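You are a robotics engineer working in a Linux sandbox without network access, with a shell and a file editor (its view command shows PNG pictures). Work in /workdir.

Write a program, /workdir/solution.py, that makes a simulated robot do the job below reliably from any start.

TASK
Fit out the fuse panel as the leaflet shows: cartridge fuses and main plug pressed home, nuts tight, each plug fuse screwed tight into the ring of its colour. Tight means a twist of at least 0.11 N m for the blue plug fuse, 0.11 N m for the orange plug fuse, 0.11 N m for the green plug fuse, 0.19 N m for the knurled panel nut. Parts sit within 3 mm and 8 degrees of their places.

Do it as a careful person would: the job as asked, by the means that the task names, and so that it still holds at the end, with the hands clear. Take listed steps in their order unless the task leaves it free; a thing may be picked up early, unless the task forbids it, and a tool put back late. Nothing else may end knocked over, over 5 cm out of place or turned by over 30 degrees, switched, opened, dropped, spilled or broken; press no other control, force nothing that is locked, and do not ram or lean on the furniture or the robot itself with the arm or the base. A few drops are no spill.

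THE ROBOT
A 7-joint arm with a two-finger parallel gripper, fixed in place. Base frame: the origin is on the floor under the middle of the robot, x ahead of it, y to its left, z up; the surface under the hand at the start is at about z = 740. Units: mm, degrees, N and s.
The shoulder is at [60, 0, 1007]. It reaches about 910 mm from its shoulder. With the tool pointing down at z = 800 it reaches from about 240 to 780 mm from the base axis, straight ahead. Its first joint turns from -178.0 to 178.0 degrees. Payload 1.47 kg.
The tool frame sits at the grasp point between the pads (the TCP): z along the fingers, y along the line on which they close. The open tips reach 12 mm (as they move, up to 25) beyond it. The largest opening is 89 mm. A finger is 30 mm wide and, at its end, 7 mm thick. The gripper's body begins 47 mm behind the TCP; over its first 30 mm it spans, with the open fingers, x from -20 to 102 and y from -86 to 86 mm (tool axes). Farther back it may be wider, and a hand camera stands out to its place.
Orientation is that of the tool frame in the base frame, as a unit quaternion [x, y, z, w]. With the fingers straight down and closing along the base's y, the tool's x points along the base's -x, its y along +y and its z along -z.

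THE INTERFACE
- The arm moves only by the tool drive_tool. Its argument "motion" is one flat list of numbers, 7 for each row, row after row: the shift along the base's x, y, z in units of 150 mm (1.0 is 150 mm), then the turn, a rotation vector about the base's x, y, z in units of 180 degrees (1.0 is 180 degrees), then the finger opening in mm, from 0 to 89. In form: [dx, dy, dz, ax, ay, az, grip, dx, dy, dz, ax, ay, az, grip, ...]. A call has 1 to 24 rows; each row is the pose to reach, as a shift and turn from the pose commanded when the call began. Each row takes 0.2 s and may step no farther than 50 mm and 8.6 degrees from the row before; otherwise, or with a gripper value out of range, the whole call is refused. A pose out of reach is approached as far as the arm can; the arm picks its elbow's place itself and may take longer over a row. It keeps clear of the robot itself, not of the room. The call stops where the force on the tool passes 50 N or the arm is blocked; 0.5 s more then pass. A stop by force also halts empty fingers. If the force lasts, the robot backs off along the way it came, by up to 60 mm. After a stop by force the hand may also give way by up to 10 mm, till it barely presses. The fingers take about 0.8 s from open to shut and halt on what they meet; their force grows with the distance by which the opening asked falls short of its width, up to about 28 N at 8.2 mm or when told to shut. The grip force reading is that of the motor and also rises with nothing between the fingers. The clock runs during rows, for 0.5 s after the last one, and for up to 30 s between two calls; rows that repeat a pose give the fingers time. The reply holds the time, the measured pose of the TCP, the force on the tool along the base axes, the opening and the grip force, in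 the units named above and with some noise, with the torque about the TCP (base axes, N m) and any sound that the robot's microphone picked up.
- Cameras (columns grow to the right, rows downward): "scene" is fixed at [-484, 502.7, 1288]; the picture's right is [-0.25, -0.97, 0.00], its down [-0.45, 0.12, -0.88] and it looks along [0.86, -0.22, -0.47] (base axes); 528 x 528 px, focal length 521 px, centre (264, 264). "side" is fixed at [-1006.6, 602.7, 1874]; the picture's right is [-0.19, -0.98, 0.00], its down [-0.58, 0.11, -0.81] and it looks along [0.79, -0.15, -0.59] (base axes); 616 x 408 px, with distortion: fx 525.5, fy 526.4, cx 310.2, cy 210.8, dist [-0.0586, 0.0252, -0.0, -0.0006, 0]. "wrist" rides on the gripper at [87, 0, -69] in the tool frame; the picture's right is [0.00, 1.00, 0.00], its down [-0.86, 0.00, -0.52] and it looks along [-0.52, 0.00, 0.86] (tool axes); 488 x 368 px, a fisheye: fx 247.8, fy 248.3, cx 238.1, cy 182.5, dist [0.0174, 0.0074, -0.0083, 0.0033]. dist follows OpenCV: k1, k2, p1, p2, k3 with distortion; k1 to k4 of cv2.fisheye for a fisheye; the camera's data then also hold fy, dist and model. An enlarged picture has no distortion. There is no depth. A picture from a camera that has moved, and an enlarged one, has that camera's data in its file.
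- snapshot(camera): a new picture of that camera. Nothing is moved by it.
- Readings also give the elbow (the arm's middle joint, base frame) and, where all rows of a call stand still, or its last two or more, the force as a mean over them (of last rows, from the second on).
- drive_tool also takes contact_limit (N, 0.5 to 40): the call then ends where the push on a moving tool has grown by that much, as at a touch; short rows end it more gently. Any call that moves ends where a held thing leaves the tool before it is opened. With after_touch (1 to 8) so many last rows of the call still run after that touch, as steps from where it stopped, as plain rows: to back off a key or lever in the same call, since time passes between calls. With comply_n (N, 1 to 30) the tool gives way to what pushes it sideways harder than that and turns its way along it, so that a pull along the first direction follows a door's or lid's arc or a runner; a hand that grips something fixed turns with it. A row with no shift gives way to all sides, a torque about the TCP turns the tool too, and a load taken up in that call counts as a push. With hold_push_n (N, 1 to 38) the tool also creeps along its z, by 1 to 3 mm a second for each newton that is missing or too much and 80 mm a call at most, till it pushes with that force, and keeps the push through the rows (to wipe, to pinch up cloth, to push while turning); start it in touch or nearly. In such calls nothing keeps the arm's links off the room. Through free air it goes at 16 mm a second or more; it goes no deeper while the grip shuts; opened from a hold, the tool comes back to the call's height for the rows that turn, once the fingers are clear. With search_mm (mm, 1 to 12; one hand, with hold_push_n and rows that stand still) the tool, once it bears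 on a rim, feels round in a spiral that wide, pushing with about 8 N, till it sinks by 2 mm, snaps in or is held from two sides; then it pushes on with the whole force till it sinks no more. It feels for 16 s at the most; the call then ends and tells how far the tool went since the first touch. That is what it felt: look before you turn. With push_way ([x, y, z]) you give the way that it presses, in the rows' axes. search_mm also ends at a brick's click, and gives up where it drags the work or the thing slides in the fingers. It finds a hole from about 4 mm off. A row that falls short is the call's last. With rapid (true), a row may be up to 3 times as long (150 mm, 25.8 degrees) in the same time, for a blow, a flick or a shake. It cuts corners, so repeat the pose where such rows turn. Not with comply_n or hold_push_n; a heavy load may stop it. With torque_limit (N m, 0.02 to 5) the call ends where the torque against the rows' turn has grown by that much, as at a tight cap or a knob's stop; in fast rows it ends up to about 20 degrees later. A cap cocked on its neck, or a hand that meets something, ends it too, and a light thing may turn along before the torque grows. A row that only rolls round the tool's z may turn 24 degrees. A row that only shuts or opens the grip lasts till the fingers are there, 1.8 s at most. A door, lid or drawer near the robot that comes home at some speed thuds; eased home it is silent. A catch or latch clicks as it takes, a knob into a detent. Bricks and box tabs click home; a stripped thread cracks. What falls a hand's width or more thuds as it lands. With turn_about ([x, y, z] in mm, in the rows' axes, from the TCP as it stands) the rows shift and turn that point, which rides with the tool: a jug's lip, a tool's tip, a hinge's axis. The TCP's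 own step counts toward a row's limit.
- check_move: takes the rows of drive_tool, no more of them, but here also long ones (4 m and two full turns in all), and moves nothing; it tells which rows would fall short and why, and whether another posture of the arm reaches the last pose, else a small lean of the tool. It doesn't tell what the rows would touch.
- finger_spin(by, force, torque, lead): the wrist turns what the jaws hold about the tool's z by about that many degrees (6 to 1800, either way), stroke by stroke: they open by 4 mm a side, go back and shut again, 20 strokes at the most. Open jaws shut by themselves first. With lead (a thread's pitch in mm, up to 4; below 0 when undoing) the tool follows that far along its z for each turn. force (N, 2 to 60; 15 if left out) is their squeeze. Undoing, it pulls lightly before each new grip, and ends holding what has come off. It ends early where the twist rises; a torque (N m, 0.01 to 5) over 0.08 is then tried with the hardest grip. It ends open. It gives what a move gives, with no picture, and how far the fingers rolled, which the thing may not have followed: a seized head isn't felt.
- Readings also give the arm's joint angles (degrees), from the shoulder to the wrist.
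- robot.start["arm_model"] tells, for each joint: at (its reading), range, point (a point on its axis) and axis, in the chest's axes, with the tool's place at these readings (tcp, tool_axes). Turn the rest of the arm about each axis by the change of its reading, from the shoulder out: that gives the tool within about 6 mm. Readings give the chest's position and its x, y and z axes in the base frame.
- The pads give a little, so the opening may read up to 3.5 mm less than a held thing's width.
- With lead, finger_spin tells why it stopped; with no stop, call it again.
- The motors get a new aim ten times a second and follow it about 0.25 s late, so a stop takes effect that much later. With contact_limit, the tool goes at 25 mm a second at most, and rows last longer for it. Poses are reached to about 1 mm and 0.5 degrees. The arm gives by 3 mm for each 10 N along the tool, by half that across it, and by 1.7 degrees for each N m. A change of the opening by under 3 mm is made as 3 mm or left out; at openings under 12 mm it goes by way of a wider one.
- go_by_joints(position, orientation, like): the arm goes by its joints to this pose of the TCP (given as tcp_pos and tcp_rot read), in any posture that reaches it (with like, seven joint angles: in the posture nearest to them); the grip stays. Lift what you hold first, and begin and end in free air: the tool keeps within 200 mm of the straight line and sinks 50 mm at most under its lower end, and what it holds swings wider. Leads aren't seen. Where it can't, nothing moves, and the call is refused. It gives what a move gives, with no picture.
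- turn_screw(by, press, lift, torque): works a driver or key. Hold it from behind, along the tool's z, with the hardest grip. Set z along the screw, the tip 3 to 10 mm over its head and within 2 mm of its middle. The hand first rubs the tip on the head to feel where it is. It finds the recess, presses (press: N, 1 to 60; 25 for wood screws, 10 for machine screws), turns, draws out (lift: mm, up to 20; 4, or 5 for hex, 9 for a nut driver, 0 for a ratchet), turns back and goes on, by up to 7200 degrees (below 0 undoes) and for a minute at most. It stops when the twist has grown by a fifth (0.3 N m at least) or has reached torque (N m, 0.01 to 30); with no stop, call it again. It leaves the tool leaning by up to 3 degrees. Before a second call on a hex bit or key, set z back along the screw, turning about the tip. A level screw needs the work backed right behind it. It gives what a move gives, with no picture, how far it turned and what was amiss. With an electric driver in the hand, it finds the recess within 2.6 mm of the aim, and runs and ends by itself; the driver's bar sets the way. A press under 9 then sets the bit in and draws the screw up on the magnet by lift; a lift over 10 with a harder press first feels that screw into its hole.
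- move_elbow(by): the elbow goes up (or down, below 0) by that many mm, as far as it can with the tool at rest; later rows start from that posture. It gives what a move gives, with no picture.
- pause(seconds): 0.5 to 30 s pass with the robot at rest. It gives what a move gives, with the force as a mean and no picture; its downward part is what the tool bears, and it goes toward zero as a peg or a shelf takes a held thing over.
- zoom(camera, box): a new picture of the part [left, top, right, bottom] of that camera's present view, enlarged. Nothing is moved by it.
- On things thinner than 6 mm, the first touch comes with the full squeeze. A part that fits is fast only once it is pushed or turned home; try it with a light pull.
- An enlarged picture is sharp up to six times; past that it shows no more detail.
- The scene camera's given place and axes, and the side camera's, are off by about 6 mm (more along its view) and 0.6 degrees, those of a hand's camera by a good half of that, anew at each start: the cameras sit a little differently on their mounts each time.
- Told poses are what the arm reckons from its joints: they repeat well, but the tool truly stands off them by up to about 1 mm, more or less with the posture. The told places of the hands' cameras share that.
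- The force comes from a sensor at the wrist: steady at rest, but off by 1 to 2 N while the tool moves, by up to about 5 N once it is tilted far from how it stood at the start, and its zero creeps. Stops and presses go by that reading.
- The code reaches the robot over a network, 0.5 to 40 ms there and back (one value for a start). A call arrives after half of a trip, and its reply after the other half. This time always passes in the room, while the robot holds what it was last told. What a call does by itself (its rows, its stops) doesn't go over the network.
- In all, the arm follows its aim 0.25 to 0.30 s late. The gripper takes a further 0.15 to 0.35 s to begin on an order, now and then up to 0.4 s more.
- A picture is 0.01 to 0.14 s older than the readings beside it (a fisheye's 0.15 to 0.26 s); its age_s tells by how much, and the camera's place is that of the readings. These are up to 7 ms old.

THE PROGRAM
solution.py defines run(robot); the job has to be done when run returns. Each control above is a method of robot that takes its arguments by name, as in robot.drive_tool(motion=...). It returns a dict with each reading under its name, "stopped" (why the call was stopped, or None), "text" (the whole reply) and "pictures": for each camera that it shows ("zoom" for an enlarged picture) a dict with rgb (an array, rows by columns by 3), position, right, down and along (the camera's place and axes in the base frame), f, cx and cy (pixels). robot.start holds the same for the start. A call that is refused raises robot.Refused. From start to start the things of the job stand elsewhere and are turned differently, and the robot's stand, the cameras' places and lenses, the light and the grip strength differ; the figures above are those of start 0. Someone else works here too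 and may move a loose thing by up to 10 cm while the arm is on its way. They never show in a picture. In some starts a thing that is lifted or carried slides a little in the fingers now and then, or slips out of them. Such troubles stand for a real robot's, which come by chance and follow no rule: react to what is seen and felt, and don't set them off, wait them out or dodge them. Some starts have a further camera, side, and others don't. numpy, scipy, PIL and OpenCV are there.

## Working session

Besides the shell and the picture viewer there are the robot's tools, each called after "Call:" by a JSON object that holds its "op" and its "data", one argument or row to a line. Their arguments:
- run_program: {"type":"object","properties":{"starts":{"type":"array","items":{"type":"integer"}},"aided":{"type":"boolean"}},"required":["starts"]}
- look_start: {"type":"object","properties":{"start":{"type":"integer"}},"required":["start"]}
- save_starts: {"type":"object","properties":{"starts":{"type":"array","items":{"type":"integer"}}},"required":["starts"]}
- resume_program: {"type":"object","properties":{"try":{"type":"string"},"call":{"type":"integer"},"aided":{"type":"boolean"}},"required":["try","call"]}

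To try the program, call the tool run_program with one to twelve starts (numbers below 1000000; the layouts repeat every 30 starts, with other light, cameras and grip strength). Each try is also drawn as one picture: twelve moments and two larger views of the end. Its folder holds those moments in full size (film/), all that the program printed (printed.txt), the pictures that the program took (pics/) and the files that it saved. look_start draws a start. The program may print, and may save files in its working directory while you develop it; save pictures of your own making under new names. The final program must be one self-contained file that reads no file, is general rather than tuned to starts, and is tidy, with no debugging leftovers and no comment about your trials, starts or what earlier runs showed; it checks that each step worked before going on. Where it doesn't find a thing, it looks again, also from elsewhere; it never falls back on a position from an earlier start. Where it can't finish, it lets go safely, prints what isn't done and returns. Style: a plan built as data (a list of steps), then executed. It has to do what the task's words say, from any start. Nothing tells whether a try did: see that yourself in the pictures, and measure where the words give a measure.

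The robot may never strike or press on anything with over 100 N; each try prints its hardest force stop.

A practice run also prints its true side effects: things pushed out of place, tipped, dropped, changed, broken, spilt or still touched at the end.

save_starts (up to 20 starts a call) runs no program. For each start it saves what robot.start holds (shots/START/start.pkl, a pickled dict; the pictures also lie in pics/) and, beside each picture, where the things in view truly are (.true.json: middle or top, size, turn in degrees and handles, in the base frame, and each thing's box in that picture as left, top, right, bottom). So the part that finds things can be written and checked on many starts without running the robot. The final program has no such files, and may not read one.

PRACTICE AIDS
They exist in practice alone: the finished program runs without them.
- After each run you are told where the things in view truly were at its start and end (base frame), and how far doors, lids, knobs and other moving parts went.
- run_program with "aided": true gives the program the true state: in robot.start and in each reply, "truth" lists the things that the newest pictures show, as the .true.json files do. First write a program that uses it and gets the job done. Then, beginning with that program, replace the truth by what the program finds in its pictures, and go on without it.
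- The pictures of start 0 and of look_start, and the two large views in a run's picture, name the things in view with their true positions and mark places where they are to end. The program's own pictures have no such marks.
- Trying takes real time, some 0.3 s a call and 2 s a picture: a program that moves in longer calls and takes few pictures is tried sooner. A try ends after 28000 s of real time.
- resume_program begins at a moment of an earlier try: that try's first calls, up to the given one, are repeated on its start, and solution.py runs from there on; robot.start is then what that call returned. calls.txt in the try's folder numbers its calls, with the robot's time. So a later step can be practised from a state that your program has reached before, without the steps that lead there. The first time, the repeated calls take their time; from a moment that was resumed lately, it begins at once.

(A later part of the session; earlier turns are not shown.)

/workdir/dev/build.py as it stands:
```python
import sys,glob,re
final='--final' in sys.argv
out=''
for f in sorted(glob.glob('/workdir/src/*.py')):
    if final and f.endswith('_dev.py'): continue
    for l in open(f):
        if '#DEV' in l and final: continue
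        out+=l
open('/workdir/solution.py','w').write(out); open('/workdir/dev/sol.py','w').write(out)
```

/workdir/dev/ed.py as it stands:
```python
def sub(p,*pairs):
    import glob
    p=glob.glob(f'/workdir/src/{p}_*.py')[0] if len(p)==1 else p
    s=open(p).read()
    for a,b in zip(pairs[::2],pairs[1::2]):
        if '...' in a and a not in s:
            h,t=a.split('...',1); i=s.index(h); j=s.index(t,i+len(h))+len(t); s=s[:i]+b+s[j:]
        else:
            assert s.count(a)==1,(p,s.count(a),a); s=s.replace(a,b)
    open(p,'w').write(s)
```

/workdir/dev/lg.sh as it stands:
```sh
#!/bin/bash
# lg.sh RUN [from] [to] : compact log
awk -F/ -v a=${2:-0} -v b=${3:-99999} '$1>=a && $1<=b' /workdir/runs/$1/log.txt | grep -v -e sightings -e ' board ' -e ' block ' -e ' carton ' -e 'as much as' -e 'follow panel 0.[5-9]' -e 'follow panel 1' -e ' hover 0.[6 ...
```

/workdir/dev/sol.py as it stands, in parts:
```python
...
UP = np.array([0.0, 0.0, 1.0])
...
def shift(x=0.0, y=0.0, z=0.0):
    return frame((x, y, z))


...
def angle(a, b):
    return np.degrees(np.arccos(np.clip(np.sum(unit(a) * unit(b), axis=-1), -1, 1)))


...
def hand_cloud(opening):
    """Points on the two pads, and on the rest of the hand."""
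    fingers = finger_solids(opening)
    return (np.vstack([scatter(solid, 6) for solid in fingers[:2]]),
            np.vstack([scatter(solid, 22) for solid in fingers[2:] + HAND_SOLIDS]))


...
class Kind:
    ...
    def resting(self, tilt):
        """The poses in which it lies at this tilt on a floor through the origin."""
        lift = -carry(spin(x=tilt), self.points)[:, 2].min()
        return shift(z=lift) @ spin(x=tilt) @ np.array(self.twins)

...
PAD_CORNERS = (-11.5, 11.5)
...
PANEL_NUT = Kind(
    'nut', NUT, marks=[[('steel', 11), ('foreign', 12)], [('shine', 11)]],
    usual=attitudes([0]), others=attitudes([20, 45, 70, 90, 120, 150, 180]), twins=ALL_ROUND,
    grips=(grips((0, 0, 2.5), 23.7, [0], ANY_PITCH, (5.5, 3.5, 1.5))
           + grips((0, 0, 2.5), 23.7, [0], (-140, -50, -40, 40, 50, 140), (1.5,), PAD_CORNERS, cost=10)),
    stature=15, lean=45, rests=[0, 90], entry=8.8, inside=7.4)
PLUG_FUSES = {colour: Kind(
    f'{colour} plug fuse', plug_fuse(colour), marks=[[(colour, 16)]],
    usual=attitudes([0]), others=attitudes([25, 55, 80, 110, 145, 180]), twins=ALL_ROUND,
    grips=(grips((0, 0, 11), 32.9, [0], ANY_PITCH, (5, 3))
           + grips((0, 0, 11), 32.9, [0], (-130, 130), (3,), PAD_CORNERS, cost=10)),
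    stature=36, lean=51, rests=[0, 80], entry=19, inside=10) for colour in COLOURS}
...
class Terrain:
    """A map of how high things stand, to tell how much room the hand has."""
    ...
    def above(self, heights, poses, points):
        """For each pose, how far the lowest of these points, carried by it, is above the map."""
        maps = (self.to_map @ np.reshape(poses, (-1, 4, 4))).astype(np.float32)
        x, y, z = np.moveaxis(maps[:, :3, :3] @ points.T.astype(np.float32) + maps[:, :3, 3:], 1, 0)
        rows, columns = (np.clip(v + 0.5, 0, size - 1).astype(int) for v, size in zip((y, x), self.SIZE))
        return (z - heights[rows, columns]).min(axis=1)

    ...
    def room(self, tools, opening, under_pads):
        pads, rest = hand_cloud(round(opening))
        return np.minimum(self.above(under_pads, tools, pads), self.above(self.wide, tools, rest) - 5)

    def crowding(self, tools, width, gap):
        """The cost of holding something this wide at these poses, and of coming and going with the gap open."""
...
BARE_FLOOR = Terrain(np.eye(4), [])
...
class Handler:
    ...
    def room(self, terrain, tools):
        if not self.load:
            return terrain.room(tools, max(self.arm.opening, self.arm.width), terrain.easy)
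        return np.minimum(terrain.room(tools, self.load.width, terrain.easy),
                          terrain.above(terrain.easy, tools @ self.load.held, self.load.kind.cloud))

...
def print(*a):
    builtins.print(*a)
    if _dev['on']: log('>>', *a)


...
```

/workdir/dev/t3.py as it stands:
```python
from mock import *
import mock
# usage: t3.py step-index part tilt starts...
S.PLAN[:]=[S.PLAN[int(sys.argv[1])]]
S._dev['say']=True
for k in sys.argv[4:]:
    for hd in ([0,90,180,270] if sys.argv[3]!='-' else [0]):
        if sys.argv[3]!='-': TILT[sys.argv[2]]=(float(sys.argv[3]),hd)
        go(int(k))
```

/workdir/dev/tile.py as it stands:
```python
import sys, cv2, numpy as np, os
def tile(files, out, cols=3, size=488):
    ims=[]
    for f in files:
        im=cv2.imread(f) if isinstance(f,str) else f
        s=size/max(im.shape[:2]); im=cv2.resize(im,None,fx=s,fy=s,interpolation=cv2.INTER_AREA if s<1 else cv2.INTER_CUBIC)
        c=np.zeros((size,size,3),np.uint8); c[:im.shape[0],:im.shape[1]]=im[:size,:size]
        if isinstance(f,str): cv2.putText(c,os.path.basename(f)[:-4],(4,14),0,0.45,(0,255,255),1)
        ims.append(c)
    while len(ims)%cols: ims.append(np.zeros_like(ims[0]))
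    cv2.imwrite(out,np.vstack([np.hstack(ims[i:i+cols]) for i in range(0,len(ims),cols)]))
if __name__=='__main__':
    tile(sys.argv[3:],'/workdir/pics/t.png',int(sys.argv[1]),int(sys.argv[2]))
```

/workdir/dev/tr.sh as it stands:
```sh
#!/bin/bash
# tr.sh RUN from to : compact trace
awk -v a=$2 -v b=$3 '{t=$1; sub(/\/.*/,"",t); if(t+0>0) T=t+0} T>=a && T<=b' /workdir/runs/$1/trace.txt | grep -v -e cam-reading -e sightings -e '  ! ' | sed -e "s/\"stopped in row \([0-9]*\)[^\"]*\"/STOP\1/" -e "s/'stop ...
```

```bash
cd /workdir/dev; cat > t4.py <<'E'
from data import *
from sol import *
for kind in (PANEL_NUT,PLUG_FUSES['blue']):
    for i,g in enumerate(kind.grips):
        pitch=angle(g.tool[:3,2],-UP)
        if not 125<pitch<145: continue
        T=shift(500,0,740)@kind.resting(180)[0]@g.tool
        out=[]
        for tilt in kind.rests[1:]:
            tools=shift(z=4)@kind.resting(tilt)@g.tool; lean=angle(tools[:,:3,2],-UP); j=np.argmin(lean)
            out.append((round(lean[j]),BARE_FLOOR.room(tools[j:j+1],g.width,BARE_FLOOR.tight).round(1)))
        F=Terrain(shift(z=740),[]); pads,rest=hand_cloud(round(g.width))
        print(kind.name[:4],round(pitch),g.tool[:3,3],'pads',F.above(F.tight,T,pads),'rest',F.above(F.tight,T,rest),F.crowding(T[None],g.width,8),out)
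E
python3 t4.py
```

```text
nut 140 [-12.46   0.   -12.35] pads [-9.05] rest [-2.03] [inf] [(50, array([1.2], dtype=float32))]
nut 140 [ -7.1    0.   -16.85] pads [-4.55] rest [2.47] [inf] [(50, array([-4.2], dtype=float32))]
nut 140 [-17.82   0.    -7.85] pads [-13.55] rest [-6.53] [inf] [(50, array([6.5], dtype=float32))]
nut 140 [-13.75   0.   -13.88] pads [-7.52] rest [-0.5] [inf] [(50, array([2.5], dtype=float32))]
nut 140 [-15.03   0.   -15.42] pads [-5.98] rest [1.04] [inf] [(50, array([3.8], dtype=float32))]
nut 130 [-14.85   0.    -9.96] pads [-10.22] rest [-25.86] [inf] [(40, array([2.4], dtype=float32))]
nut 130 [-10.35   0.   -15.32] pads [-4.86] rest [-20.5] [inf] [(40, array([-2.1], dtype=float32))]
nut 130 [-19.35   0.    -4.6 ] pads [-15.58] rest [-31.23] [inf] [(40, array([6.9], dtype=float32))]
nut 130 [-16.38   0.   -11.25] pads [-8.94] rest [-24.58] [inf] [(40, array([3.9], dtype=float32))]
nut 130 [-17.92   0.   -12.53] pads [-7.65] rest [-23.29] [inf] [(40, array([5.4], dtype=float32))]
nut 130 [14.85  0.   -9.96] pads [-10.22] rest [17.02] [inf] [(40, array([2.4], dtype=float32))]
nut 130 [19.35  0.   -4.6 ] pads [-15.58] rest [11.66] [inf] [(40, array([6.9], dtype=float32))]
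nut 130 [ 10.35   0.   -15.32] pads [-4.86] rest [22.38] [inf] [(40, array([-2.1], dtype=float32))]
nut 130 [ 16.38   0.   -11.25] pads [-8.94] rest [18.31] [inf] [(40, array([3.9], dtype=float32))]
nut 130 [ 17.92   0.   -12.53] pads [-7.65] rest [19.59] [inf] [(40, array([5.4], dtype=float32))]
nut 140 [ 12.46   0.   -12.35] pads [-9.05] rest [22.88] [inf] [(50, array([-19.5], dtype=float32))]
nut 140 [17.82  0.   -7.85] pads [-13.55] rest [18.38] [inf] [(50, array([-14.1], dtype=float32))]
nut 140 [  7.1    0.   -16.85] pads [-4.55] rest [27.38] [inf] [(50, array([-24.8], dtype=float32))]
nut 140 [ 13.75   0.   -13.88] pads [-7.52] rest [24.41] [inf] [(50, array([-18.2], dtype=float32))]
nut 140 [ 15.03   0.   -15.42] pads [-5.98] rest [25.94] [inf] [(50, array([-16.9], dtype=float32))]
nut 140 [ -6.22   0.   -22.81] pads [1.41] rest [8.43] [9.3] [(50, array([-5.1], dtype=float32))]
nut 140 [-23.84   0.    -8.02] pads [-13.38] rest [-6.36] [inf] [(50, array([12.6], dtype=float32))]
nut 140 [23.84  0.   -8.02] pads [-13.38] rest [18.55] [inf] [(50, array([-8.1], dtype=float32))]
nut 140 [  6.22   0.   -22.81] pads [1.41] rest [33.33] [9.3] [(50, array([-25.7], dtype=float32))]
blue 140 [-12.51   0.    -3.91] pads [-6.17] rest [0.53] [inf] [(60, array([5.8], dtype=float32))]
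blue 140 [-7.14  0.   -8.4 ] pads [-1.67] rest [5.02] [inf] [(60, array([-0.2], dtype=float32))]
blue 140 [-17.87   0.     0.59] pads [-10.67] rest [-3.97] [inf] [(60, array([11.9], dtype=float32))]
blue 140 [-13.79   0.    -5.44] pads [-4.63] rest [2.06] [inf] [(60, array([6.8], dtype=float32))]
blue 130 [-14.91   0.    -1.51] pads [-7.4] rest [-23.32] [inf] [(50, array([6.6], dtype=float32))]
blue 130 [-10.41   0.    -6.87] pads [-2.04] rest [-17.96] [inf] [(50, array([1.2], dtype=float32))]
blue 130 [-19.4    0.     3.86] pads [-12.76] rest [-28.68] [inf] [(50, array([12.], dtype=float32))]
blue 130 [-16.44   0.    -2.79] pads [-6.11] rest [-22.03] [inf] [(50, array([7.9], dtype=float32))]
blue 130 [14.91  0.   -1.51] pads [-7.4] rest [19.84] [inf] [(50, array([-14.3], dtype=float32))]
blue 130 [19.4   0.    3.86] pads [-12.76] rest [14.48] [inf] [(50, array([-9.], dtype=float32))]
blue 130 [10.41  0.   -6.87] pads [-2.04] rest [25.21] [inf] [(50, array([-19.7], dtype=float32))]
blue 130 [16.44  0.   -2.79] pads [-6.11] rest [21.13] [inf] [(50, array([-13.], dtype=float32))]
blue 140 [12.51  0.   -3.91] pads [-6.17] rest [25.76] [inf] [(60, array([-37.2], dtype=float32))]
blue 140 [17.87  0.    0.59] pads [-10.67] rest [21.26] [inf] [(60, array([-31.2], dtype=float32))]
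blue 140 [ 7.14  0.   -8.4 ] pads [-1.67] rest [30.26] [inf] [(60, array([-43.3], dtype=float32))]
blue 140 [13.79  0.   -5.44] pads [-4.63] rest [27.29] [inf] [(60, array([-36.2], dtype=float32))]
blue 130 [ -9.05   0.   -11.6 ] pads [2.69] rest [-13.22] [inf] [(50, array([-0.9], dtype=float32))]
blue 130 [-23.83   0.     6.02] pads [-14.92] rest [-30.84] [inf] [(50, array([16.7], dtype=float32))]
blue 130 [23.83  0.    6.02] pads [-14.92] rest [12.32] [inf] [(50, array([-4.2], dtype=float32))]
blue 130 [  9.05   0.   -11.6 ] pads [2.69] rest [29.94] [3.58] [(50, array([-21.8], dtype=float32))]
```

```bash
cd /workdir/dev; python3 - <<'E'
from ed import sub
sub('d',"(-130, 130), (3,), PAD_CORNERS","(-140, 140), (3,), PAD_CORNERS","rests=[0, 80]","rests=[0, 80, 105]","rests=[0, 90]","rests=[0, 90, 104]")
sub('g',"DROP = 4.0","DROP = 6.0")
E
python3 build.py; f(){ echo "## $*"; python3 t3.py "$@" 2>&1| grep -e '^start' -e '^set down' -e '^OUT' -e Error -e '^[a-z ]*[0-9]*: the' -e ': no ' -e 'while' -e File | cut -c1-110; }; (f 3 nut 180 0 ) > /tmp/a.txt & (f 5 fuse 180 0)> /tmp/b.txt; wait; cat /tmp/a.txt /tmp/b.txt
```

```text
## 3 nut 180 0
set down at [-390.   -90.    13.3] tilt 104.0
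set down at [-390.   -90.    12.2] tilt 90.0
start 0 robot 259 calls 137 pics 26 cpu 16
set down at [-390.   -90.    13.3] tilt 104.0
set down at [-390.   -90.    12.2] tilt 90.0
start 0 robot 259 calls 137 pics 26 cpu 17
set down at [-390.   -90.    13.3] tilt 104.0
set down at [-390.   -90.    12.2] tilt 90.0
start 0 robot 259 calls 137 pics 26 cpu 17
set down at [-390.   -90.    13.3] tilt 104.0
set down at [-390.   -90.    12.2] tilt 90.0
start 0 robot 259 calls 137 pics 26 cpu 18
## 5 fuse 180 0
set down at [-390.  -90.   20.] tilt 105.0
set down at [-390.   -90.    15.4] tilt 80.0
start 0 robot 192 calls 99 pics 27 cpu 16
set down at [-390.  -90.   20.] tilt 105.0
set down at [-390.   -90.    15.4] tilt 80.0
start 0 robot 192 calls 99 pics 27 cpu 18
set down at [-390.  -90.   20.] tilt 105.0
set down at [-390.   -90.    15.4] tilt 80.0
start 0 robot 192 calls 99 pics 27 cpu 18
set down at [-390.  -90.   20.] tilt 105.0
set down at [-390.   -90.    15.4] tilt 80.0
start 0 robot 192 calls 99 pics 27 cpu 18
```

```bash
cd /workdir; python3 dev/build.py
```

```text
(no output)
```

Call:
{"op": "run_program", "data": {
  "starts": [0,6,7,9,10,1],
  "aided": true
}}

```text
start 0: the program ran to its end; ended at 1012 s after 668 calls; force stops 0; side effects: none; picture: runs/013_start0/film.png
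truly, at the start (base frame, mm): panel cover middle [344.0, 288.0, 751.0], turned -46.0 degrees; cartridge fuse middle [204.0, 498.0, 761.0], turned -45.0 degrees; cartridge fuse middle [237.0, 532.0, 761.0], turned -45.0 degrees; knurled panel nut middle [243.0, 460.0, 755.0], turned -2.0 degrees; knurled panel nut middle [165.0, 462.0, 755.0], turned -64.0 degrees; blue plug fuse middle [483.0, 122.0, 758.0], turned -39.0 degrees; orange plug fuse middle [562.0, 28.0, 758.0], turned -65.0 degrees; green plug fuse middle [742.0, 245.0, 758.0], turned 136.0 degrees; blue plug fuse middle [640.0, 68.0, 758.0], turned 43.0 degrees; main plug middle [97.0, 549.0, 762.0], turned 165.0 degrees; fuse panel middle [463.0, 421.0, 763.0], turned -45.0 degrees; drilled fuse block middle [587.0, 191.0, 751.0], turned -45.0 degrees
truly, at the end (base frame, mm): panel cover middle [463.0, 420.0, 785.0], turned -45.0 degrees; cartridge fuse middle [413.0, 507.0, 763.0], turned -45.0 degrees; cartridge fuse middle [376.0, 470.0, 763.0], turned 135.0 degrees; knurled panel nut middle [560.0, 324.0, 784.0], turned 23.0 degrees; knurled panel nut middle [366.0, 517.0, 784.0], turned 64.0 degrees; blue plug fuse middle [504.0, 334.0, 775.0], turned -50.0 degrees; orange plug fuse middle [549.0, 380.0, 775.0], turned 161.0 degrees; green plug fuse middle [465.0, 373.0, 775.0], turned 95.0 degrees; blue plug fuse middle [510.0, 418.0, 775.0], turned -62.0 degrees; main plug middle [431.0, 452.0, 785.0], turned -45.0 degrees; fuse panel middle [463.0, 420.0, 763.0], turned -45.0 degrees; fuse parts board middle [225.0, 519.0, 752.0], turned -45.0 degrees; drilled fuse block middle [587.0, 191.0, 751.0], turned -45.0 degrees; fuse panel leaflet middle [549.0, 642.0, 873.0], turned -34.0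 degrees
truly, parts that move: green mailer right inner wall turns from 90 (shut) to 0 (open) degrees: -0 at the start, -0 to -0 on the way, -0 at the end; green mailer right wall top turns from 90 (shut) to 0 (open) degrees: -0 at the start, -0 to -0 on the way, -0 at the end; green mailer right outer wall turns from 90 (shut) to 0 (open) degrees: -0 at the start, -0 to -0 on the way, -0 at the end; green mailer right front ear turns from 90 (shut) to 0 (open) degrees: -0 at the start, -0 to -0 on the way, -0 at the end; green mailer right back ear turns from 90 (shut) to 0 (open) degrees: 0 at the start, 0 to 0 on the way, 0 at the end
done: cartridge fuse 1
done: cartridge fuse 2
done: cover
done: nut 1
done: nut 2
done: plug fuse 1
done: plug fuse 2
done: plug fuse 3
done: plug fuse 4
main plug: the main plug is not where it was seen
done: main plug

start 6: the program ran to its end; ended at 1151 s after 743 calls; force stops 0; side effects: none; picture: runs/013_start6/film.png
truly, at the start (base frame, mm): panel cover middle [419.0, 154.0, 751.0], turned 129.0 degrees; cartridge fuse middle [284.0, 383.0, 761.0], turned -45.0 degrees; cartridge fuse middle [317.0, 416.0, 761.0], turned -45.0 degrees; knurled panel nut middle [229.0, 453.0, 747.0], turned 155.0 degrees; knurled panel nut middle [436.0, 553.0, 747.0], turned 28.0 degrees; blue plug fuse middle [632.0, -97.0, 758.0], turned -2.0 degrees; orange plug fuse middle [763.0, -5.0, 758.0], turned -81.0 degrees; green plug fuse middle [705.0, 163.0, 758.0], turned 40.0 degrees; blue plug fuse middle [529.0, -47.0, 758.0], turned 145.0 degrees; main plug middle [464.0, 508.0, 758.0], turned 71.0 degrees; drilled fuse block middle [658.0, 49.0, 751.0], turned -45.0 degrees; fuse panel middle [534.0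, 279.0, 763.0], turned -45.0 degrees
truly, at the end (base frame, mm): panel cover middle [532.0, 254.0, 785.0], turned -42.0 degrees; cartridge fuse middle [443.0, 300.0, 763.0], turned 137.0 degrees; cartridge fuse middle [478.0, 339.0, 763.0], turned -43.0 degrees; knurled panel nut middle [633.0, 161.0, 784.0], turned 157.0 degrees; knurled panel nut middle [431.0, 347.0, 784.0], turned 72.0 degrees; blue plug fuse middle [579.0, 254.0, 775.0], turned -123.0 degrees; orange plug fuse middle [620.0, 217.0, 775.0], turned 122.0 degrees; green plug fuse middle [536.0, 207.0, 775.0], turned 29.0 degrees; blue plug fuse middle [576.0, 169.0, 775.0], turned 135.0 degrees; main plug middle [499.0, 285.0, 785.0], turned 137.0 degrees; fuse panel middle [532.0, 254.0, 763.0], turned -43.0 degrees; fuse parts board middle [305.0, 404.0, 752.0], turned -45.0 degrees; drilled fuse block middle [658.0, 49.0, 751.0], turned -45.0 degrees
truly, parts that move: green mailer right inner wall turns from 90 (shut) to 0 (open) degrees: -0 at the start, -0 to -0 on the way, -0 at the end; green mailer right wall top turns from 90 (shut) to 0 (open) degrees: -0 at the start, -0 to -0 on the way, -0 at the end; green mailer right outer wall turns from 90 (shut) to 0 (open) degrees: -0 at the start, -0 to -0 on the way, -0 at the end; green mailer right front ear turns from 90 (shut) to 0 (open) degrees: -0 at the start, -0 to -0 on the way, -0 at the end; green mailer right lid wing turns from 90 (shut) to 0 (open) degrees: 0 at the start, 0 to 0 on the way, 0 at the end; green mailer right back ear turns from 90 (shut) to 0 (open) degrees: 0 at the start, 0 to 0 on the way, 0 at the end
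done: cartridge fuse 1
done: cartridge fuse 2
done: cover
done: nut 1
done: nut 2
plug fuse 1: the part is no longer between the fingers
done: plug fuse 1
done: plug fuse 2
done: plug fuse 3
done: plug fuse 4
done: main plug

start 7: the program ran to its end; ended at 1133 s after 763 calls; force stops 0; side effects: none; picture: runs/013_start7/film.png
truly, at the start (base frame, mm): panel cover middle [498.0, 222.0, 751.0], turned -42.0 degrees; cartridge fuse middle [354.0, 453.0, 761.0], turned -45.0 degrees; cartridge fuse middle [388.0, 487.0, 761.0], turned -45.0 degrees; knurled panel nut middle [506.0, 552.0, 747.0], turned -5.0 degrees; knurled panel nut middle [447.0, 453.0, 751.0], turned -167.0 degrees; blue plug fuse middle [713.0, -10.0, 758.0], turned -146.0 degrees; orange plug fuse middle [823.0, 243.0, 758.0], turned -20.0 degrees; green plug fuse middle [786.0, 33.0, 755.0], turned 33.0 degrees; blue plug fuse middle [613.0, 26.0, 758.0], turned -131.0 degrees; main plug middle [291.0, 349.0, 762.0], turned -61.0 degrees
truly, at the end (base frame, mm): panel cover middle [604.0, 350.0, 785.0], turned -45.0 degrees; cartridge fuse middle [554.0, 437.0, 763.0], turned -45.0 degrees; cartridge fuse middle [518.0, 400.0, 763.0], turned -45.0 degrees; knurled panel nut middle [508.0, 447.0, 784.0], turned 110.0 degrees; knurled panel nut middle [701.0, 253.0, 784.0], turned -85.0 degrees; blue plug fuse middle [645.0, 263.0, 775.0], turned 67.0 degrees; orange plug fuse middle [691.0, 309.0, 775.0], turned -130.0 degrees; green plug fuse middle [606.0, 302.0, 775.0], turned 58.0 degrees; blue plug fuse middle [652.0, 348.0, 775.0], turned -97.0 degrees; main plug middle [573.0, 382.0, 785.0], turned -45.0 degrees; fuse panel middle [604.0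, 350.0, 763.0], turned -45.0 degrees; fuse parts board middle [375.0, 474.0, 752.0], turned -45.0 degrees; drilled fuse block middle [728.0, 120.0, 751.0], turned -45.0 degrees; fuse panel leaflet middle [749.0, 533.0, 873.0], turned -51.0 degrees
truly, parts that move: green mailer right inner wall turns from 90 (shut) to 0 (open) degrees: -0 at the start, -0 to -0 on the way, -0 at the end; green mailer right wall top turns from 90 (shut) to 0 (open) degrees: -0 at the start, -0 to -0 on the way, -0 at the end; green mailer right outer wall turns from 90 (shut) to 0 (open) degrees: -0 at the start, -0 to -0 on the way, -0 at the end; green mailer right front ear turns from 90 (shut) to 0 (open) degrees: -0 at the start, -0 to -0 on the way, -0 at the end; green mailer right back ear turns from 90 (shut) to 0 (open) degrees: 0 at the start, 0 to 0 on the way, 0 at the end
done: cartridge fuse 1
done: cartridge fuse 2
done: cover
done: nut 1
done: nut 2
done: plug fuse 1
done: plug fuse 2
plug fuse 3: the green plug fuse did not go in
done: plug fuse 3
done: plug fuse 4
done: main plug

start 9: the program ran to its end; ended at 1056 s after 680 calls; force stops 0; side effects: none; picture: runs/013_start9/film.png
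truly, at the start (base frame, mm): panel cover middle [257.0, 317.0, 751.0], turned -44.0 degrees; cartridge fuse middle [142.0, 524.0, 761.0], turned -45.0 degrees; cartridge fuse middle [176.0, 558.0, 761.0], turned -45.0 degrees; knurled panel nut middle [61.0, 450.0, 747.0], turned 54.0 degrees; knurled panel nut middle [98.0, 594.0, 747.0], turned 84.0 degrees; blue plug fuse middle [625.0, 166.0, 758.0], turned -130.0 degrees; orange plug fuse middle [659.0, 381.0, 758.0], turned -132.0 degrees; green plug fuse middle [501.0, 53.0, 758.0], turned 133.0 degrees; blue plug fuse middle [401.0, 142.0, 758.0], turned 40.0 degrees; main plug middle [190.0, 715.0, 758.0], turned -93.0 degrees; fuse parts board middle [163.0, 544.0, 752.0], turned -45.0 degrees; fuse panel middle [392.0, 421.0, 763.0], turned -45.0 degrees; fuse panel leaflet middle [475.0, 667.0, 873.0], turned -38.0 degrees
truly, at the end (base frame, mm): panel cover middle [393.0, 421.0, 785.0], turned -45.0 degrees; cartridge fuse middle [342.0, 508.0, 763.0], turned -45.0 degrees; cartridge fuse middle [305.0, 471.0, 763.0], turned 135.0 degrees; knurled panel nut middle [296.0, 518.0, 784.0], turned 164.0 degrees; knurled panel nut middle [489.0, 323.0, 784.0], turned 95.0 degrees; blue plug fuse middle [440.0, 418.0, 775.0], turned 109.0 degrees; orange plug fuse middle [478.0, 379.0, 775.0], turned -116.0 degrees; green plug fuse middle [394.0, 373.0, 775.0], turned -24.0 degrees; blue plug fuse middle [433.0, 334.0, 775.0], turned 45.0 degrees; main plug middle [361.0, 453.0, 785.0], turned -45.0 degrees; fuse panel middle [392.0, 421.0, 763.0], turned -45.0 degrees; fuse parts board middle [164.0, 546.0, 752.0], turned -45.0 degrees; drilled fuse block middle [516.0, 191.0, 751.0], turned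 -45.0 degrees; fuse panel leaflet middle [475.0, 667.0, 873.0], turned -38.0 degrees
truly, parts that move: green mailer right inner wall turns from 90 (shut) to 0 (open) degrees: -0 at the start, -0 to -0 on the way, -0 at the end; green mailer right wall top turns from 90 (shut) to 0 (open) degrees: -0 at the start, -0 to -0 on the way, -0 at the end; green mailer right outer wall turns from 90 (shut) to 0 (open) degrees: -0 at the start, -0 to -0 on the way, -0 at the end; green mailer right front ear turns from 90 (shut) to 0 (open) degrees: -0 at the start, -0 to -0 on the way, -0 at the end; green mailer right back ear turns from 90 (shut) to 0 (open) degrees: 0 at the start, 0 to 0 on the way, 0 at the end; green mailer right lid wing turns from 90 (shut) to 0 (open) degrees: 0 at the start, 0 to 0 on the way, 0 at the end
done: cartridge fuse 1
done: cartridge fuse 2
done: cover
done: nut 1
done: nut 2
done: plug fuse 1
done: plug fuse 2
done: plug fuse 3
done: plug fuse 4
main plug: the main plug is not seen in the hand
done: main plug

start 10: the program ran to its end; ended at 938 s after 609 calls; force stops 0; side effects: none; picture: runs/013_start10/film.png
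truly, at the start (base frame, mm): panel cover middle [319.0, 237.0, 751.0], turned -45.0 degrees; cartridge fuse middle [213.0, 453.0, 761.0], turned -45.0 degrees; cartridge fuse middle [247.0, 487.0, 761.0], turned -45.0 degrees; knurled panel nut middle [355.0, 501.0, 749.0], turned 82.0 degrees; knurled panel nut middle [162.0, 592.0, 747.0], turned -160.0 degrees; blue plug fuse middle [524.0, 14.0, 758.0], turned 165.0 degrees; orange plug fuse middle [644.0, 20.0, 758.0], turned 157.0 degrees; green plug fuse middle [753.0, 243.0, 758.0], turned -34.0 degrees; blue plug fuse middle [719.0, 94.0, 758.0], turned -22.0 degrees; main plug middle [338.0, 657.0, 762.0], turned -105.0 degrees; fuse parts board middle [233.0, 474.0, 752.0], turned -45.0 degrees; fuse panel middle [463.0, 350.0, 763.0], turned -45.0 degrees; fuse panel leaflet middle [641.0, 498.0, 873.0], turned -55.0 degrees
truly, at the end (base frame, mm): panel cover middle [464.0, 351.0, 785.0], turned -45.0 degrees; cartridge fuse middle [376.0, 400.0, 763.0], turned 135.0 degrees; cartridge fuse middle [413.0, 437.0, 763.0], turned -45.0 degrees; knurled panel nut middle [366.0, 447.0, 784.0], turned 118.0 degrees; knurled panel nut middle [560.0, 253.0, 784.0], turned 128.0 degrees; blue plug fuse middle [504.0, 264.0, 775.0], turned 177.0 degrees; orange plug fuse middle [549.0, 309.0, 775.0], turned 7.0 degrees; green plug fuse middle [465.0, 302.0, 775.0], turned -100.0 degrees; blue plug fuse middle [511.0, 348.0, 775.0], turned -148.0 degrees; main plug middle [432.0, 382.0, 785.0], turned -45.0 degrees; fuse panel middle [463.0, 350.0, 763.0], turned -45.0 degrees; fuse parts board middle [233.0, 474.0, 752.0], turned -45.0 degrees; drilled fuse block middle [587.0, 120.0, 751.0], turned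 -45.0 degrees; fuse panel leaflet middle [641.0, 498.0, 873.0], turned -55.0 degrees
truly, parts that move: green mailer right inner wall turns from 90 (shut) to 0 (open) degrees: -0 at the start, -0 to -0 on the way, -0 at the end; green mailer right wall top turns from 90 (shut) to 0 (open) degrees: -0 at the start, -0 to -0 on the way, -0 at the end; green mailer right outer wall turns from 90 (shut) to 0 (open) degrees: -0 at the start, -0 to -0 on the way, -0 at the end; green mailer right back ear turns from 90 (shut) to 0 (open) degrees: 0 at the start, 0 to 0 on the way, 0 at the end; green mailer right lid wing turns from 90 (shut) to 0 (open) degrees: 0 at the start, 0 to 0 on the way, 0 at the end
done: cartridge fuse 1
done: cartridge fuse 2
done: cover
done: nut 1
done: nut 2
done: plug fuse 1
done: plug fuse 2
done: plug fuse 3
done: plug fuse 4
done: main plug

start 1: the program ran to its end; ended at 385 s after 241 calls; force stops 0; side effects: none; picture: runs/013_start1/film.png
truly, at the start (base frame, mm): panel cover middle [493.0, 34.0, 751.0], turned -87.0 degrees; cartridge fuse middle [563.0, 277.0, 761.0], turned -93.0 degrees; cartridge fuse middle [610.0, 275.0, 761.0], turned -93.0 degrees; knurled panel nut middle [836.0, 224.0, 747.0], turned 72.0 degrees; knurled panel nut middle [558.0, 398.0, 747.0], turned -56.0 degrees; blue plug fuse middle [577.0, -333.0, 758.0], turned 58.0 degrees; orange plug fuse middle [660.0, -345.0, 758.0], turned 3.0 degrees; green plug fuse middle [737.0, -201.0, 758.0], turned 107.0 degrees; blue plug fuse middle [480.0, -262.0, 758.0], turned -34.0 degrees; main plug middle [766.0, 329.0, 762.0], turned 35.0 degrees; drilled fuse block middle [600.0, -230.0, 751.0], turned -90.0 degrees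; fuse panel middle [675.0, 20.0, 763.0], turned -90.0 degrees
truly, at the end (base frame, mm): panel cover middle [493.0, 34.0, 751.0], turned -87.0 degrees; cartridge fuse middle [701.0, 117.0, 763.0], turned -90.0 degrees; cartridge fuse middle [639.0, 157.0, 754.0], turned 12.0 degrees; knurled panel nut middle [836.0, 224.0, 747.0], turned 72.0 degrees; knurled panel nut middle [558.0, 398.0, 747.0], turned -56.0 degrees; blue plug fuse middle [577.0, -333.0, 758.0], turned 58.0 degrees; orange plug fuse middle [660.0, -345.0, 758.0], turned 3.0 degrees; green plug fuse middle [737.0, -201.0, 758.0], turned 107.0 degrees; blue plug fuse middle [480.0, -262.0, 758.0], turned -34.0 degrees; main plug middle [766.0, 329.0, 762.0], turned 35.0 degrees; fuse panel middle [675.0, 20.0, 763.0], turned -90.0 degrees; fuse parts board middle [591.0, 276.0, 752.0], turned -93.0 degrees; drilled fuse block middle [600.0, -230.0, 751.0], turned -90.0 degrees
truly, parts that move: green mailer right inner wall turns from 90 (shut) to 0 (open) degrees: -0 at the start, -0 to -0 on the way, -0 at the end; green mailer right wall top turns from 90 (shut) to 0 (open) degrees: -0 at the start, -0 to -0 on the way, -0 at the end; green mailer right outer wall turns from 90 (shut) to 0 (open) degrees: -0 at the start, -0 to -0 on the way, -0 at the end; green mailer right front ear turns from 90 (shut) to 0 (open) degrees: -0 at the start, -0 to -0 on the way, -0 at the end; green mailer right back ear turns from 90 (shut) to 0 (open) degrees: 0 at the start, 0 to 0 on the way, 0 at the end
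done: cartridge fuse 1
cartridge fuse 2: the arm did not get there (stopped in row 22: the held thing left the tool; the commanded pose is now the measured one)
cartridge fuse 2: the cartridge fuse cannot be gripped where it lies
cartridge fuse 2: the cartridge fuse cannot be gripped where it lies
cartridge fuse 2: the cartridge fuse cannot be gripped where it lies
cartridge fuse 2: the cartridge fuse cannot be gripped where it lies
cartridge fuse 2: the cartridge fuse cannot be gripped where it lies
cartridge fuse 2: the cartridge fuse cannot be gripped where it lies
not done: cartridge fuse 2, cover, nut 1, nut 2, plug fuse 1, plug fuse 2, plug fuse 3, plug fuse 4, main plug
```

```bash
cd /workdir; bash dev/lg.sh 013_start1 | head -50; bash dev/tr.sh 013_start1 108 150 | head -30
```

```text
0 ===== cartridge fuse 1 0
0 cover roughly 0.33 [495. 30. 743.] -87.00
19 search panel 0.60 [680.9 17.71 770.]
25 ! ['out of reach, approached as far as the arm can: row 1']
28 ! ['out of reach, approached as far as the arm can: row 1']
34 search panel 0.57 [678.8 19.6 770.]
49 calibrated 0.84 [-0.61 1.99 3.95 -0.44 -0.09 0.25] [675.26 20.41 740.21] -90.01
49 cover 0.41 0.84 [-13.51 -182.39 0.04 0.02 -0.42 3.56]
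61 examine cartridge fuse 0.97 at [-257.5 -113.7 20.9] tilt 90.0 err [-0.2 1.2 0.1] t8
65 examine cartridge fuse 0.94 at [-257.6 -113.7 21.] tilt 89.9 err [-0.2 1.3 0.2] t8
65 grip cost -1.06 onward -2.51 width 13.70 gap 16 pitch 90.00 posture [499.57 -57.83 0.14 0.11]
82 in hand cartridge fuse 0.97 [0.04 -0.33 -0.53 -0. 0.02 0.27] held [0.6 -0.33 22.01] at [-97.1 26.3 57.3] tilt 90.1 err [0.2 1.4 0.5] t8
86 felt (0, 0) height 6.97 side [-0.17 -0.19] [-0.17 0.11] [-0.2 -0.1 0.1]
99 ! ['heard: snap']
102 pressed 15 height -0.42 snaps 1
112 inspect 0.83 at [-96.7 25.9 22.8] tilt 89.8 err [0.1 0.7 -0.] t19
112 sits 0.25 0.03 0.02
112 ===== cartridge fuse 2 0
115 examine cartridge fuse 0.93 at [-254.9 -64.4 20.8] tilt 90.0 err [0.8 0.8 -0.] t8
118 examine cartridge fuse 0.98 at [-254.8 -64.5 20.5] tilt 89.6 err [0.7 0.7 -0.3] t8
118 grip cost -0.08 onward -2.43 width 13.70 gap 16 pitch 90.00 posture [541.35 119.65 0.42 0.37]
137 ! ['STOP
137 >> cartridge fuse 2: the arm did not get there (STOP
137 ===== cartridge fuse 2 1
155 cover 0.40 0.81 [-14.21 -182.47 -0.06 -0.02 -0.41 3.47]
163 ! ['out of reach, approached as far as the arm can: row 1']
169 inspect 0.00 at [-100.4 -25. 22.2] tilt 89.9 err [11.7 -35.7 8.4] t11
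171 examine cartridge fuse 0.87 at [-136.1 -35.5 15.] tilt 89.9 err [1.3 0.1 1.2] t11
175 examine cartridge fuse 0.77 at [-136.6 -36.1 13.8] tilt 90.3 err [0.7 0.5 -0.] t11
175 >> cartridge fuse 2: the cartridge fuse cannot be gripped where it lies
175 ===== cartridge fuse 2 2
188 ! ['out of reach, approached as far as the arm can: row 1']
191 ! ['out of reach, approached as far as the arm can: row 1']
193 cover 0.41 0.85 [-13.49 -182.34 -0.18 -0.1 -0.33 3.53]
201 ! ['out of reach, approached as far as the arm can: row 1']
208 inspect 0.00 at [-102.7 -24.8 20.3] tilt 88.0 err [11.5 -34.4 6.5] t11
210 examine cartridge fuse 0.41 at [-137.1 -35.9 13.5] tilt 89.4 err [0.4 0. -0.3] t11
214 examine cartridge fuse 0.61 at [-137.4 -35.6 13.7] tilt 90.5 err [0.7 0.3 -0.1] t11
214 >> cartridge fuse 2: the cartridge fuse cannot be gripped where it lies
214 ===== cartridge fuse 2 3
224 ! ['out of reach, approached as far as the arm can: row 1']
227 ! ['out of reach, approached as far as the arm can: row 1']
230 ! ['out of reach, approached as far as the arm can: row 1']
233 ! ['out of reach, approached as far as the arm can: row 1']
235 cover 0.40 0.83 [-13.92 -182.33 0.04 0.01 -0.43 3.51]
243 ! ['out of reach, approached as far as the arm can: row 1']
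250 inspect 0.00 at [-100. -25.9 23.4] tilt 89.7 err [10.6 -36.8 9.6] t11
252 examine cartridge fuse 0.39 at [-137. -36.1 14.] tilt 90.4 err [0.5 0.1 0.2] t11
256 examine cartridge fuse 0.66 at [-137.1 -35.9 14.] tilt 89.5 err [0.7 0.3 0.2] t11
256 >> cartridge fuse 2: the cartridge fuse cannot be gripped where it lies
 108.0 5 p [698.4 130.7 865.8] lag [0.29 -0.3 0.14] F [0.3 -0.3 -0.1] Mz -0.01 w 70.0 q [-2 43 20 74 -15 65 -80] 
 111.7 15 p [713.1 122.7 866.1] lag [0.01 -0.34 -0.16] F [0.0 -0.3 -0.1] Mz -0.01 w 70.0 q [7 45 5 68 -4 67 -7] 
112/144 follow panel 0.79 [0.25 0.21 0.08 -0. -0.21 0.02]
112/145 inspect 0.83 at [-96.7 25.9 22.8] tilt 89.8 err [0.1 0.7 -0.] t19
112/145 sits 0.25 0.03 0.02
112/145 >> done: cartridge fuse 1
112/145 ===== cartridge fuse 2 0
 114.7 9 p [623.4 286.4 859.6] lag [0.52 -0.11 -0.66] F [0.0 -0.2 -0.2] Mz -0.01 w 70.0 q [19 38 11 82 -8 61 -8] 
115/149 examine cartridge fuse 0.93 at [-254.9 -64.4 20.8] tilt 90.0 err [0.8 0.8 -0.] t8
 118.1 12 p [599.7 260.2 855.4] lag [1.03 0.31 -0.6] F [0.0 -0.1 -0.3] Mz -0.01 w 70.0 q [25 23 1 111 0 31 46] 
118/153 examine cartridge fuse 0.98 at [-254.8 -64.5 20.5] tilt 89.6 err [0.7 0.7 -0.3] t8
118/153 grip cost -0.08 onward -2.43 width 13.70 gap 16 pitch 90.00 posture [541.35 119.65 0.42 0.37]
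 120.2 1 p [599.7 260.2 855.3] lag [1.03 0.31 -0.5] F [-0.2 -0.1 -0.3] Mz -0.01 w 30.0 q [25 23 1 111 0 31 46] 
 123.6 14 p [610.5 276.3 838.5] lag [0.22 -0.02 -0.37] F [-0.1 -0.3 0.2] Mz -0.01 w 30.0 q [36 36 -12 88 9 57 114] 
124/160 hover 0.99 [-0.07 -0.41 -0.13]
 125.7 3 {c: 5} p [610.3 275.9 804.3] lag [0.57 -0.3 0.33] F [-0.2 -0.3 0.0] Mz 0.0 w 30.0 q [36 39 -12 90 9 52 114] 
 127.3 5 {c: 4} p [611. 275.5 790.] lag [0.2 -0.29 0.33] F [-0.3 -0.4 0.2] Mz -0.01 w 30.0 q [36 41 -12 90 10 51 114] 
 128.9 5 {c: 4} p [610.6 275.5 782.7] lag [0.24 -0.33 0.64] F [-0.1 -0.2 0.0] Mz 0.0 w 30.0 q [36 41 -12 90 10 50 114] 
 130.3 1 p [610.7 275.4 783.8] lag [0.14 -0.23 -0.46] F [-0.2 -0.2 0.0] Mz -0.01 w 13.5 q [36 41 -12 90 10 50 114] 
 132.3 3 {c: 9} p [610. 274.9 819.4] lag [0.84 0.27 -0.06] F [-0.3 -0.4 -0.6] Mz 0.0 w 13.5 q [36 38 -12 89 9 54 114] 
 137.3 22 p [641.4 146.1 819.7] lag [1.75 -4.26 0.13] F [-0.4 0.0 0.0] Mz -0.01 w 0.0 q [3 35 14 95 -11 52 -37] ['stopped in row 22: the held thing left the tool; the commanded pose is now t
137/174 >> cartridge fuse 2: the arm did not get there (stopped in row 22: the held thing left the tool; the commanded pose is now the measured one)
137/174 ===== cartridge fuse 2 1
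 138.3 2 p [641.6 145.8 819.8] lag [-0.2 0.3 -0.1] F [0.1 -0.1 -0.2] Mz -0.01 w 0.0 q [3 35 14 95 -11 52 -37] 
 139.5 1 p [641.6 145.8 819.8] lag [-0.2 0.3 -0.1] F [-0.3 -0.3 -0.1] Mz -0.01 w 8.0 q [3 35 14 95 -11 52 -37] 
 141.8 2 {c: 12} p [641.3 146.3 864.3] lag [-0.11 0.05 -0.6] F [-0.3 -0.5 -0.2] Mz -0.01 w 8.0 q [2 31 14 93 -10 57 -38] 
 144.4 1 p [641.3 146.6 864.1] lag [-0.11 -0.25 -0.4] F [-0.4 -0.5 -0.1] Mz -0.01 w 88.8 q [2 31 14 93 -10 57 -38] 
 147.5 12 p [597.6 406.2 1016.2] lag [0.19 0.05 -0.25] F [-0.1 -0.2 -0.4] Mz 0.01 w 88.8 q [38 23 5 88 -30 49 58] 
 149.4 6 p [598. 266.4 1016.6] lag [-0.18 -0.15 -0.65] F [-0.1 -0.1 -0.3] Mz 0.0 w 88.8 q [28 6 2 112 -26 37 47] 
```

View /workdir/runs/013_start1/film.png

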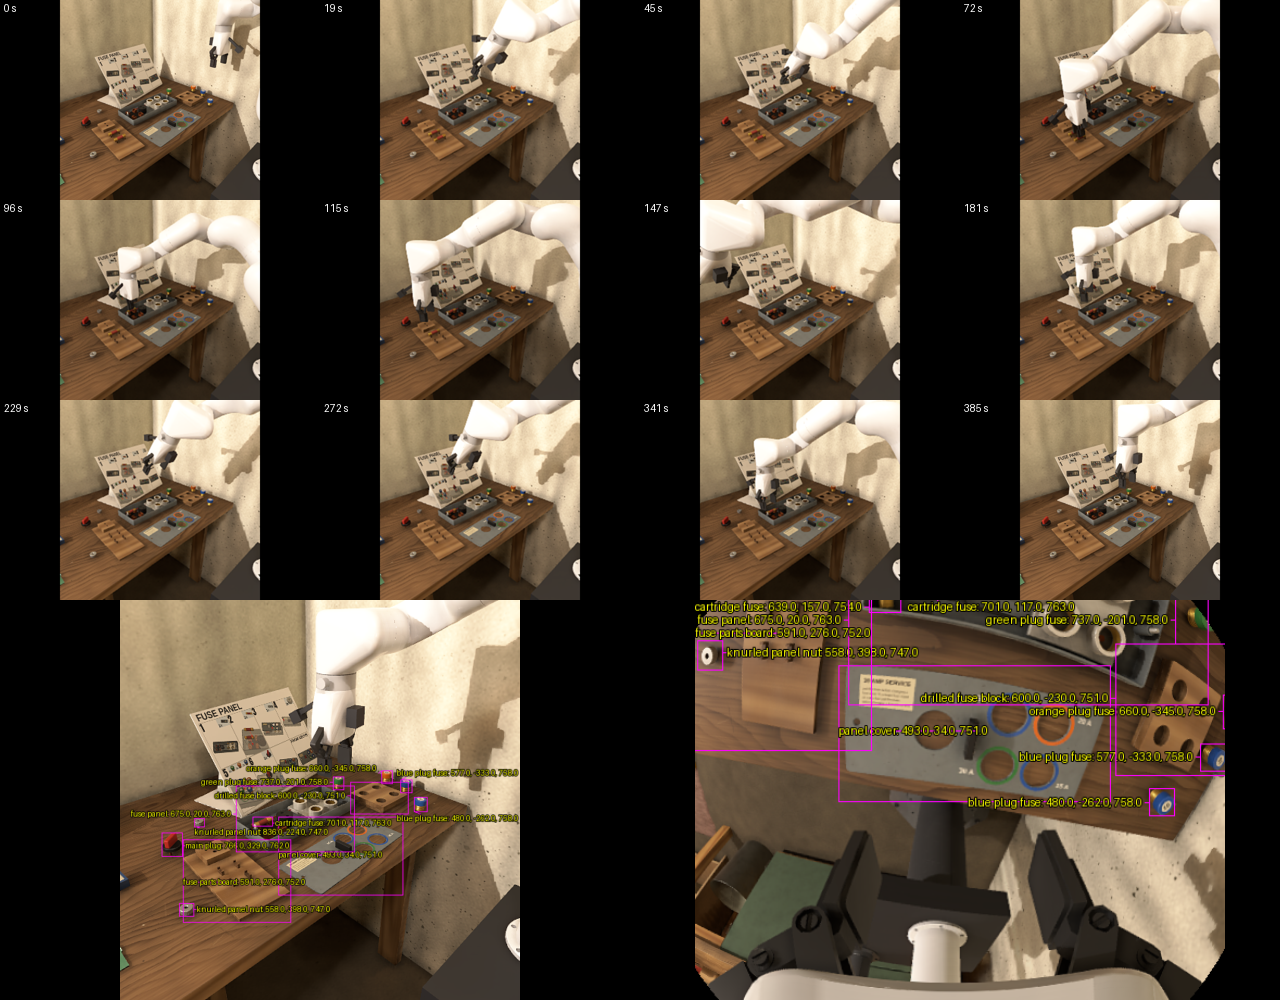

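```bash
cd /workdir; ls runs/013_start1/d*_1[67]*; python3 dev/tile.py 1 1100 runs/013_start1/d*_175_*.jpg
```

```text
runs/013_start1/d016_169_panel.jpg
runs/013_start1/d017_169_fuse.jpg
runs/013_start1/d018_171_fuse.jpg
runs/013_start1/d019_175_fuse.jpg
```

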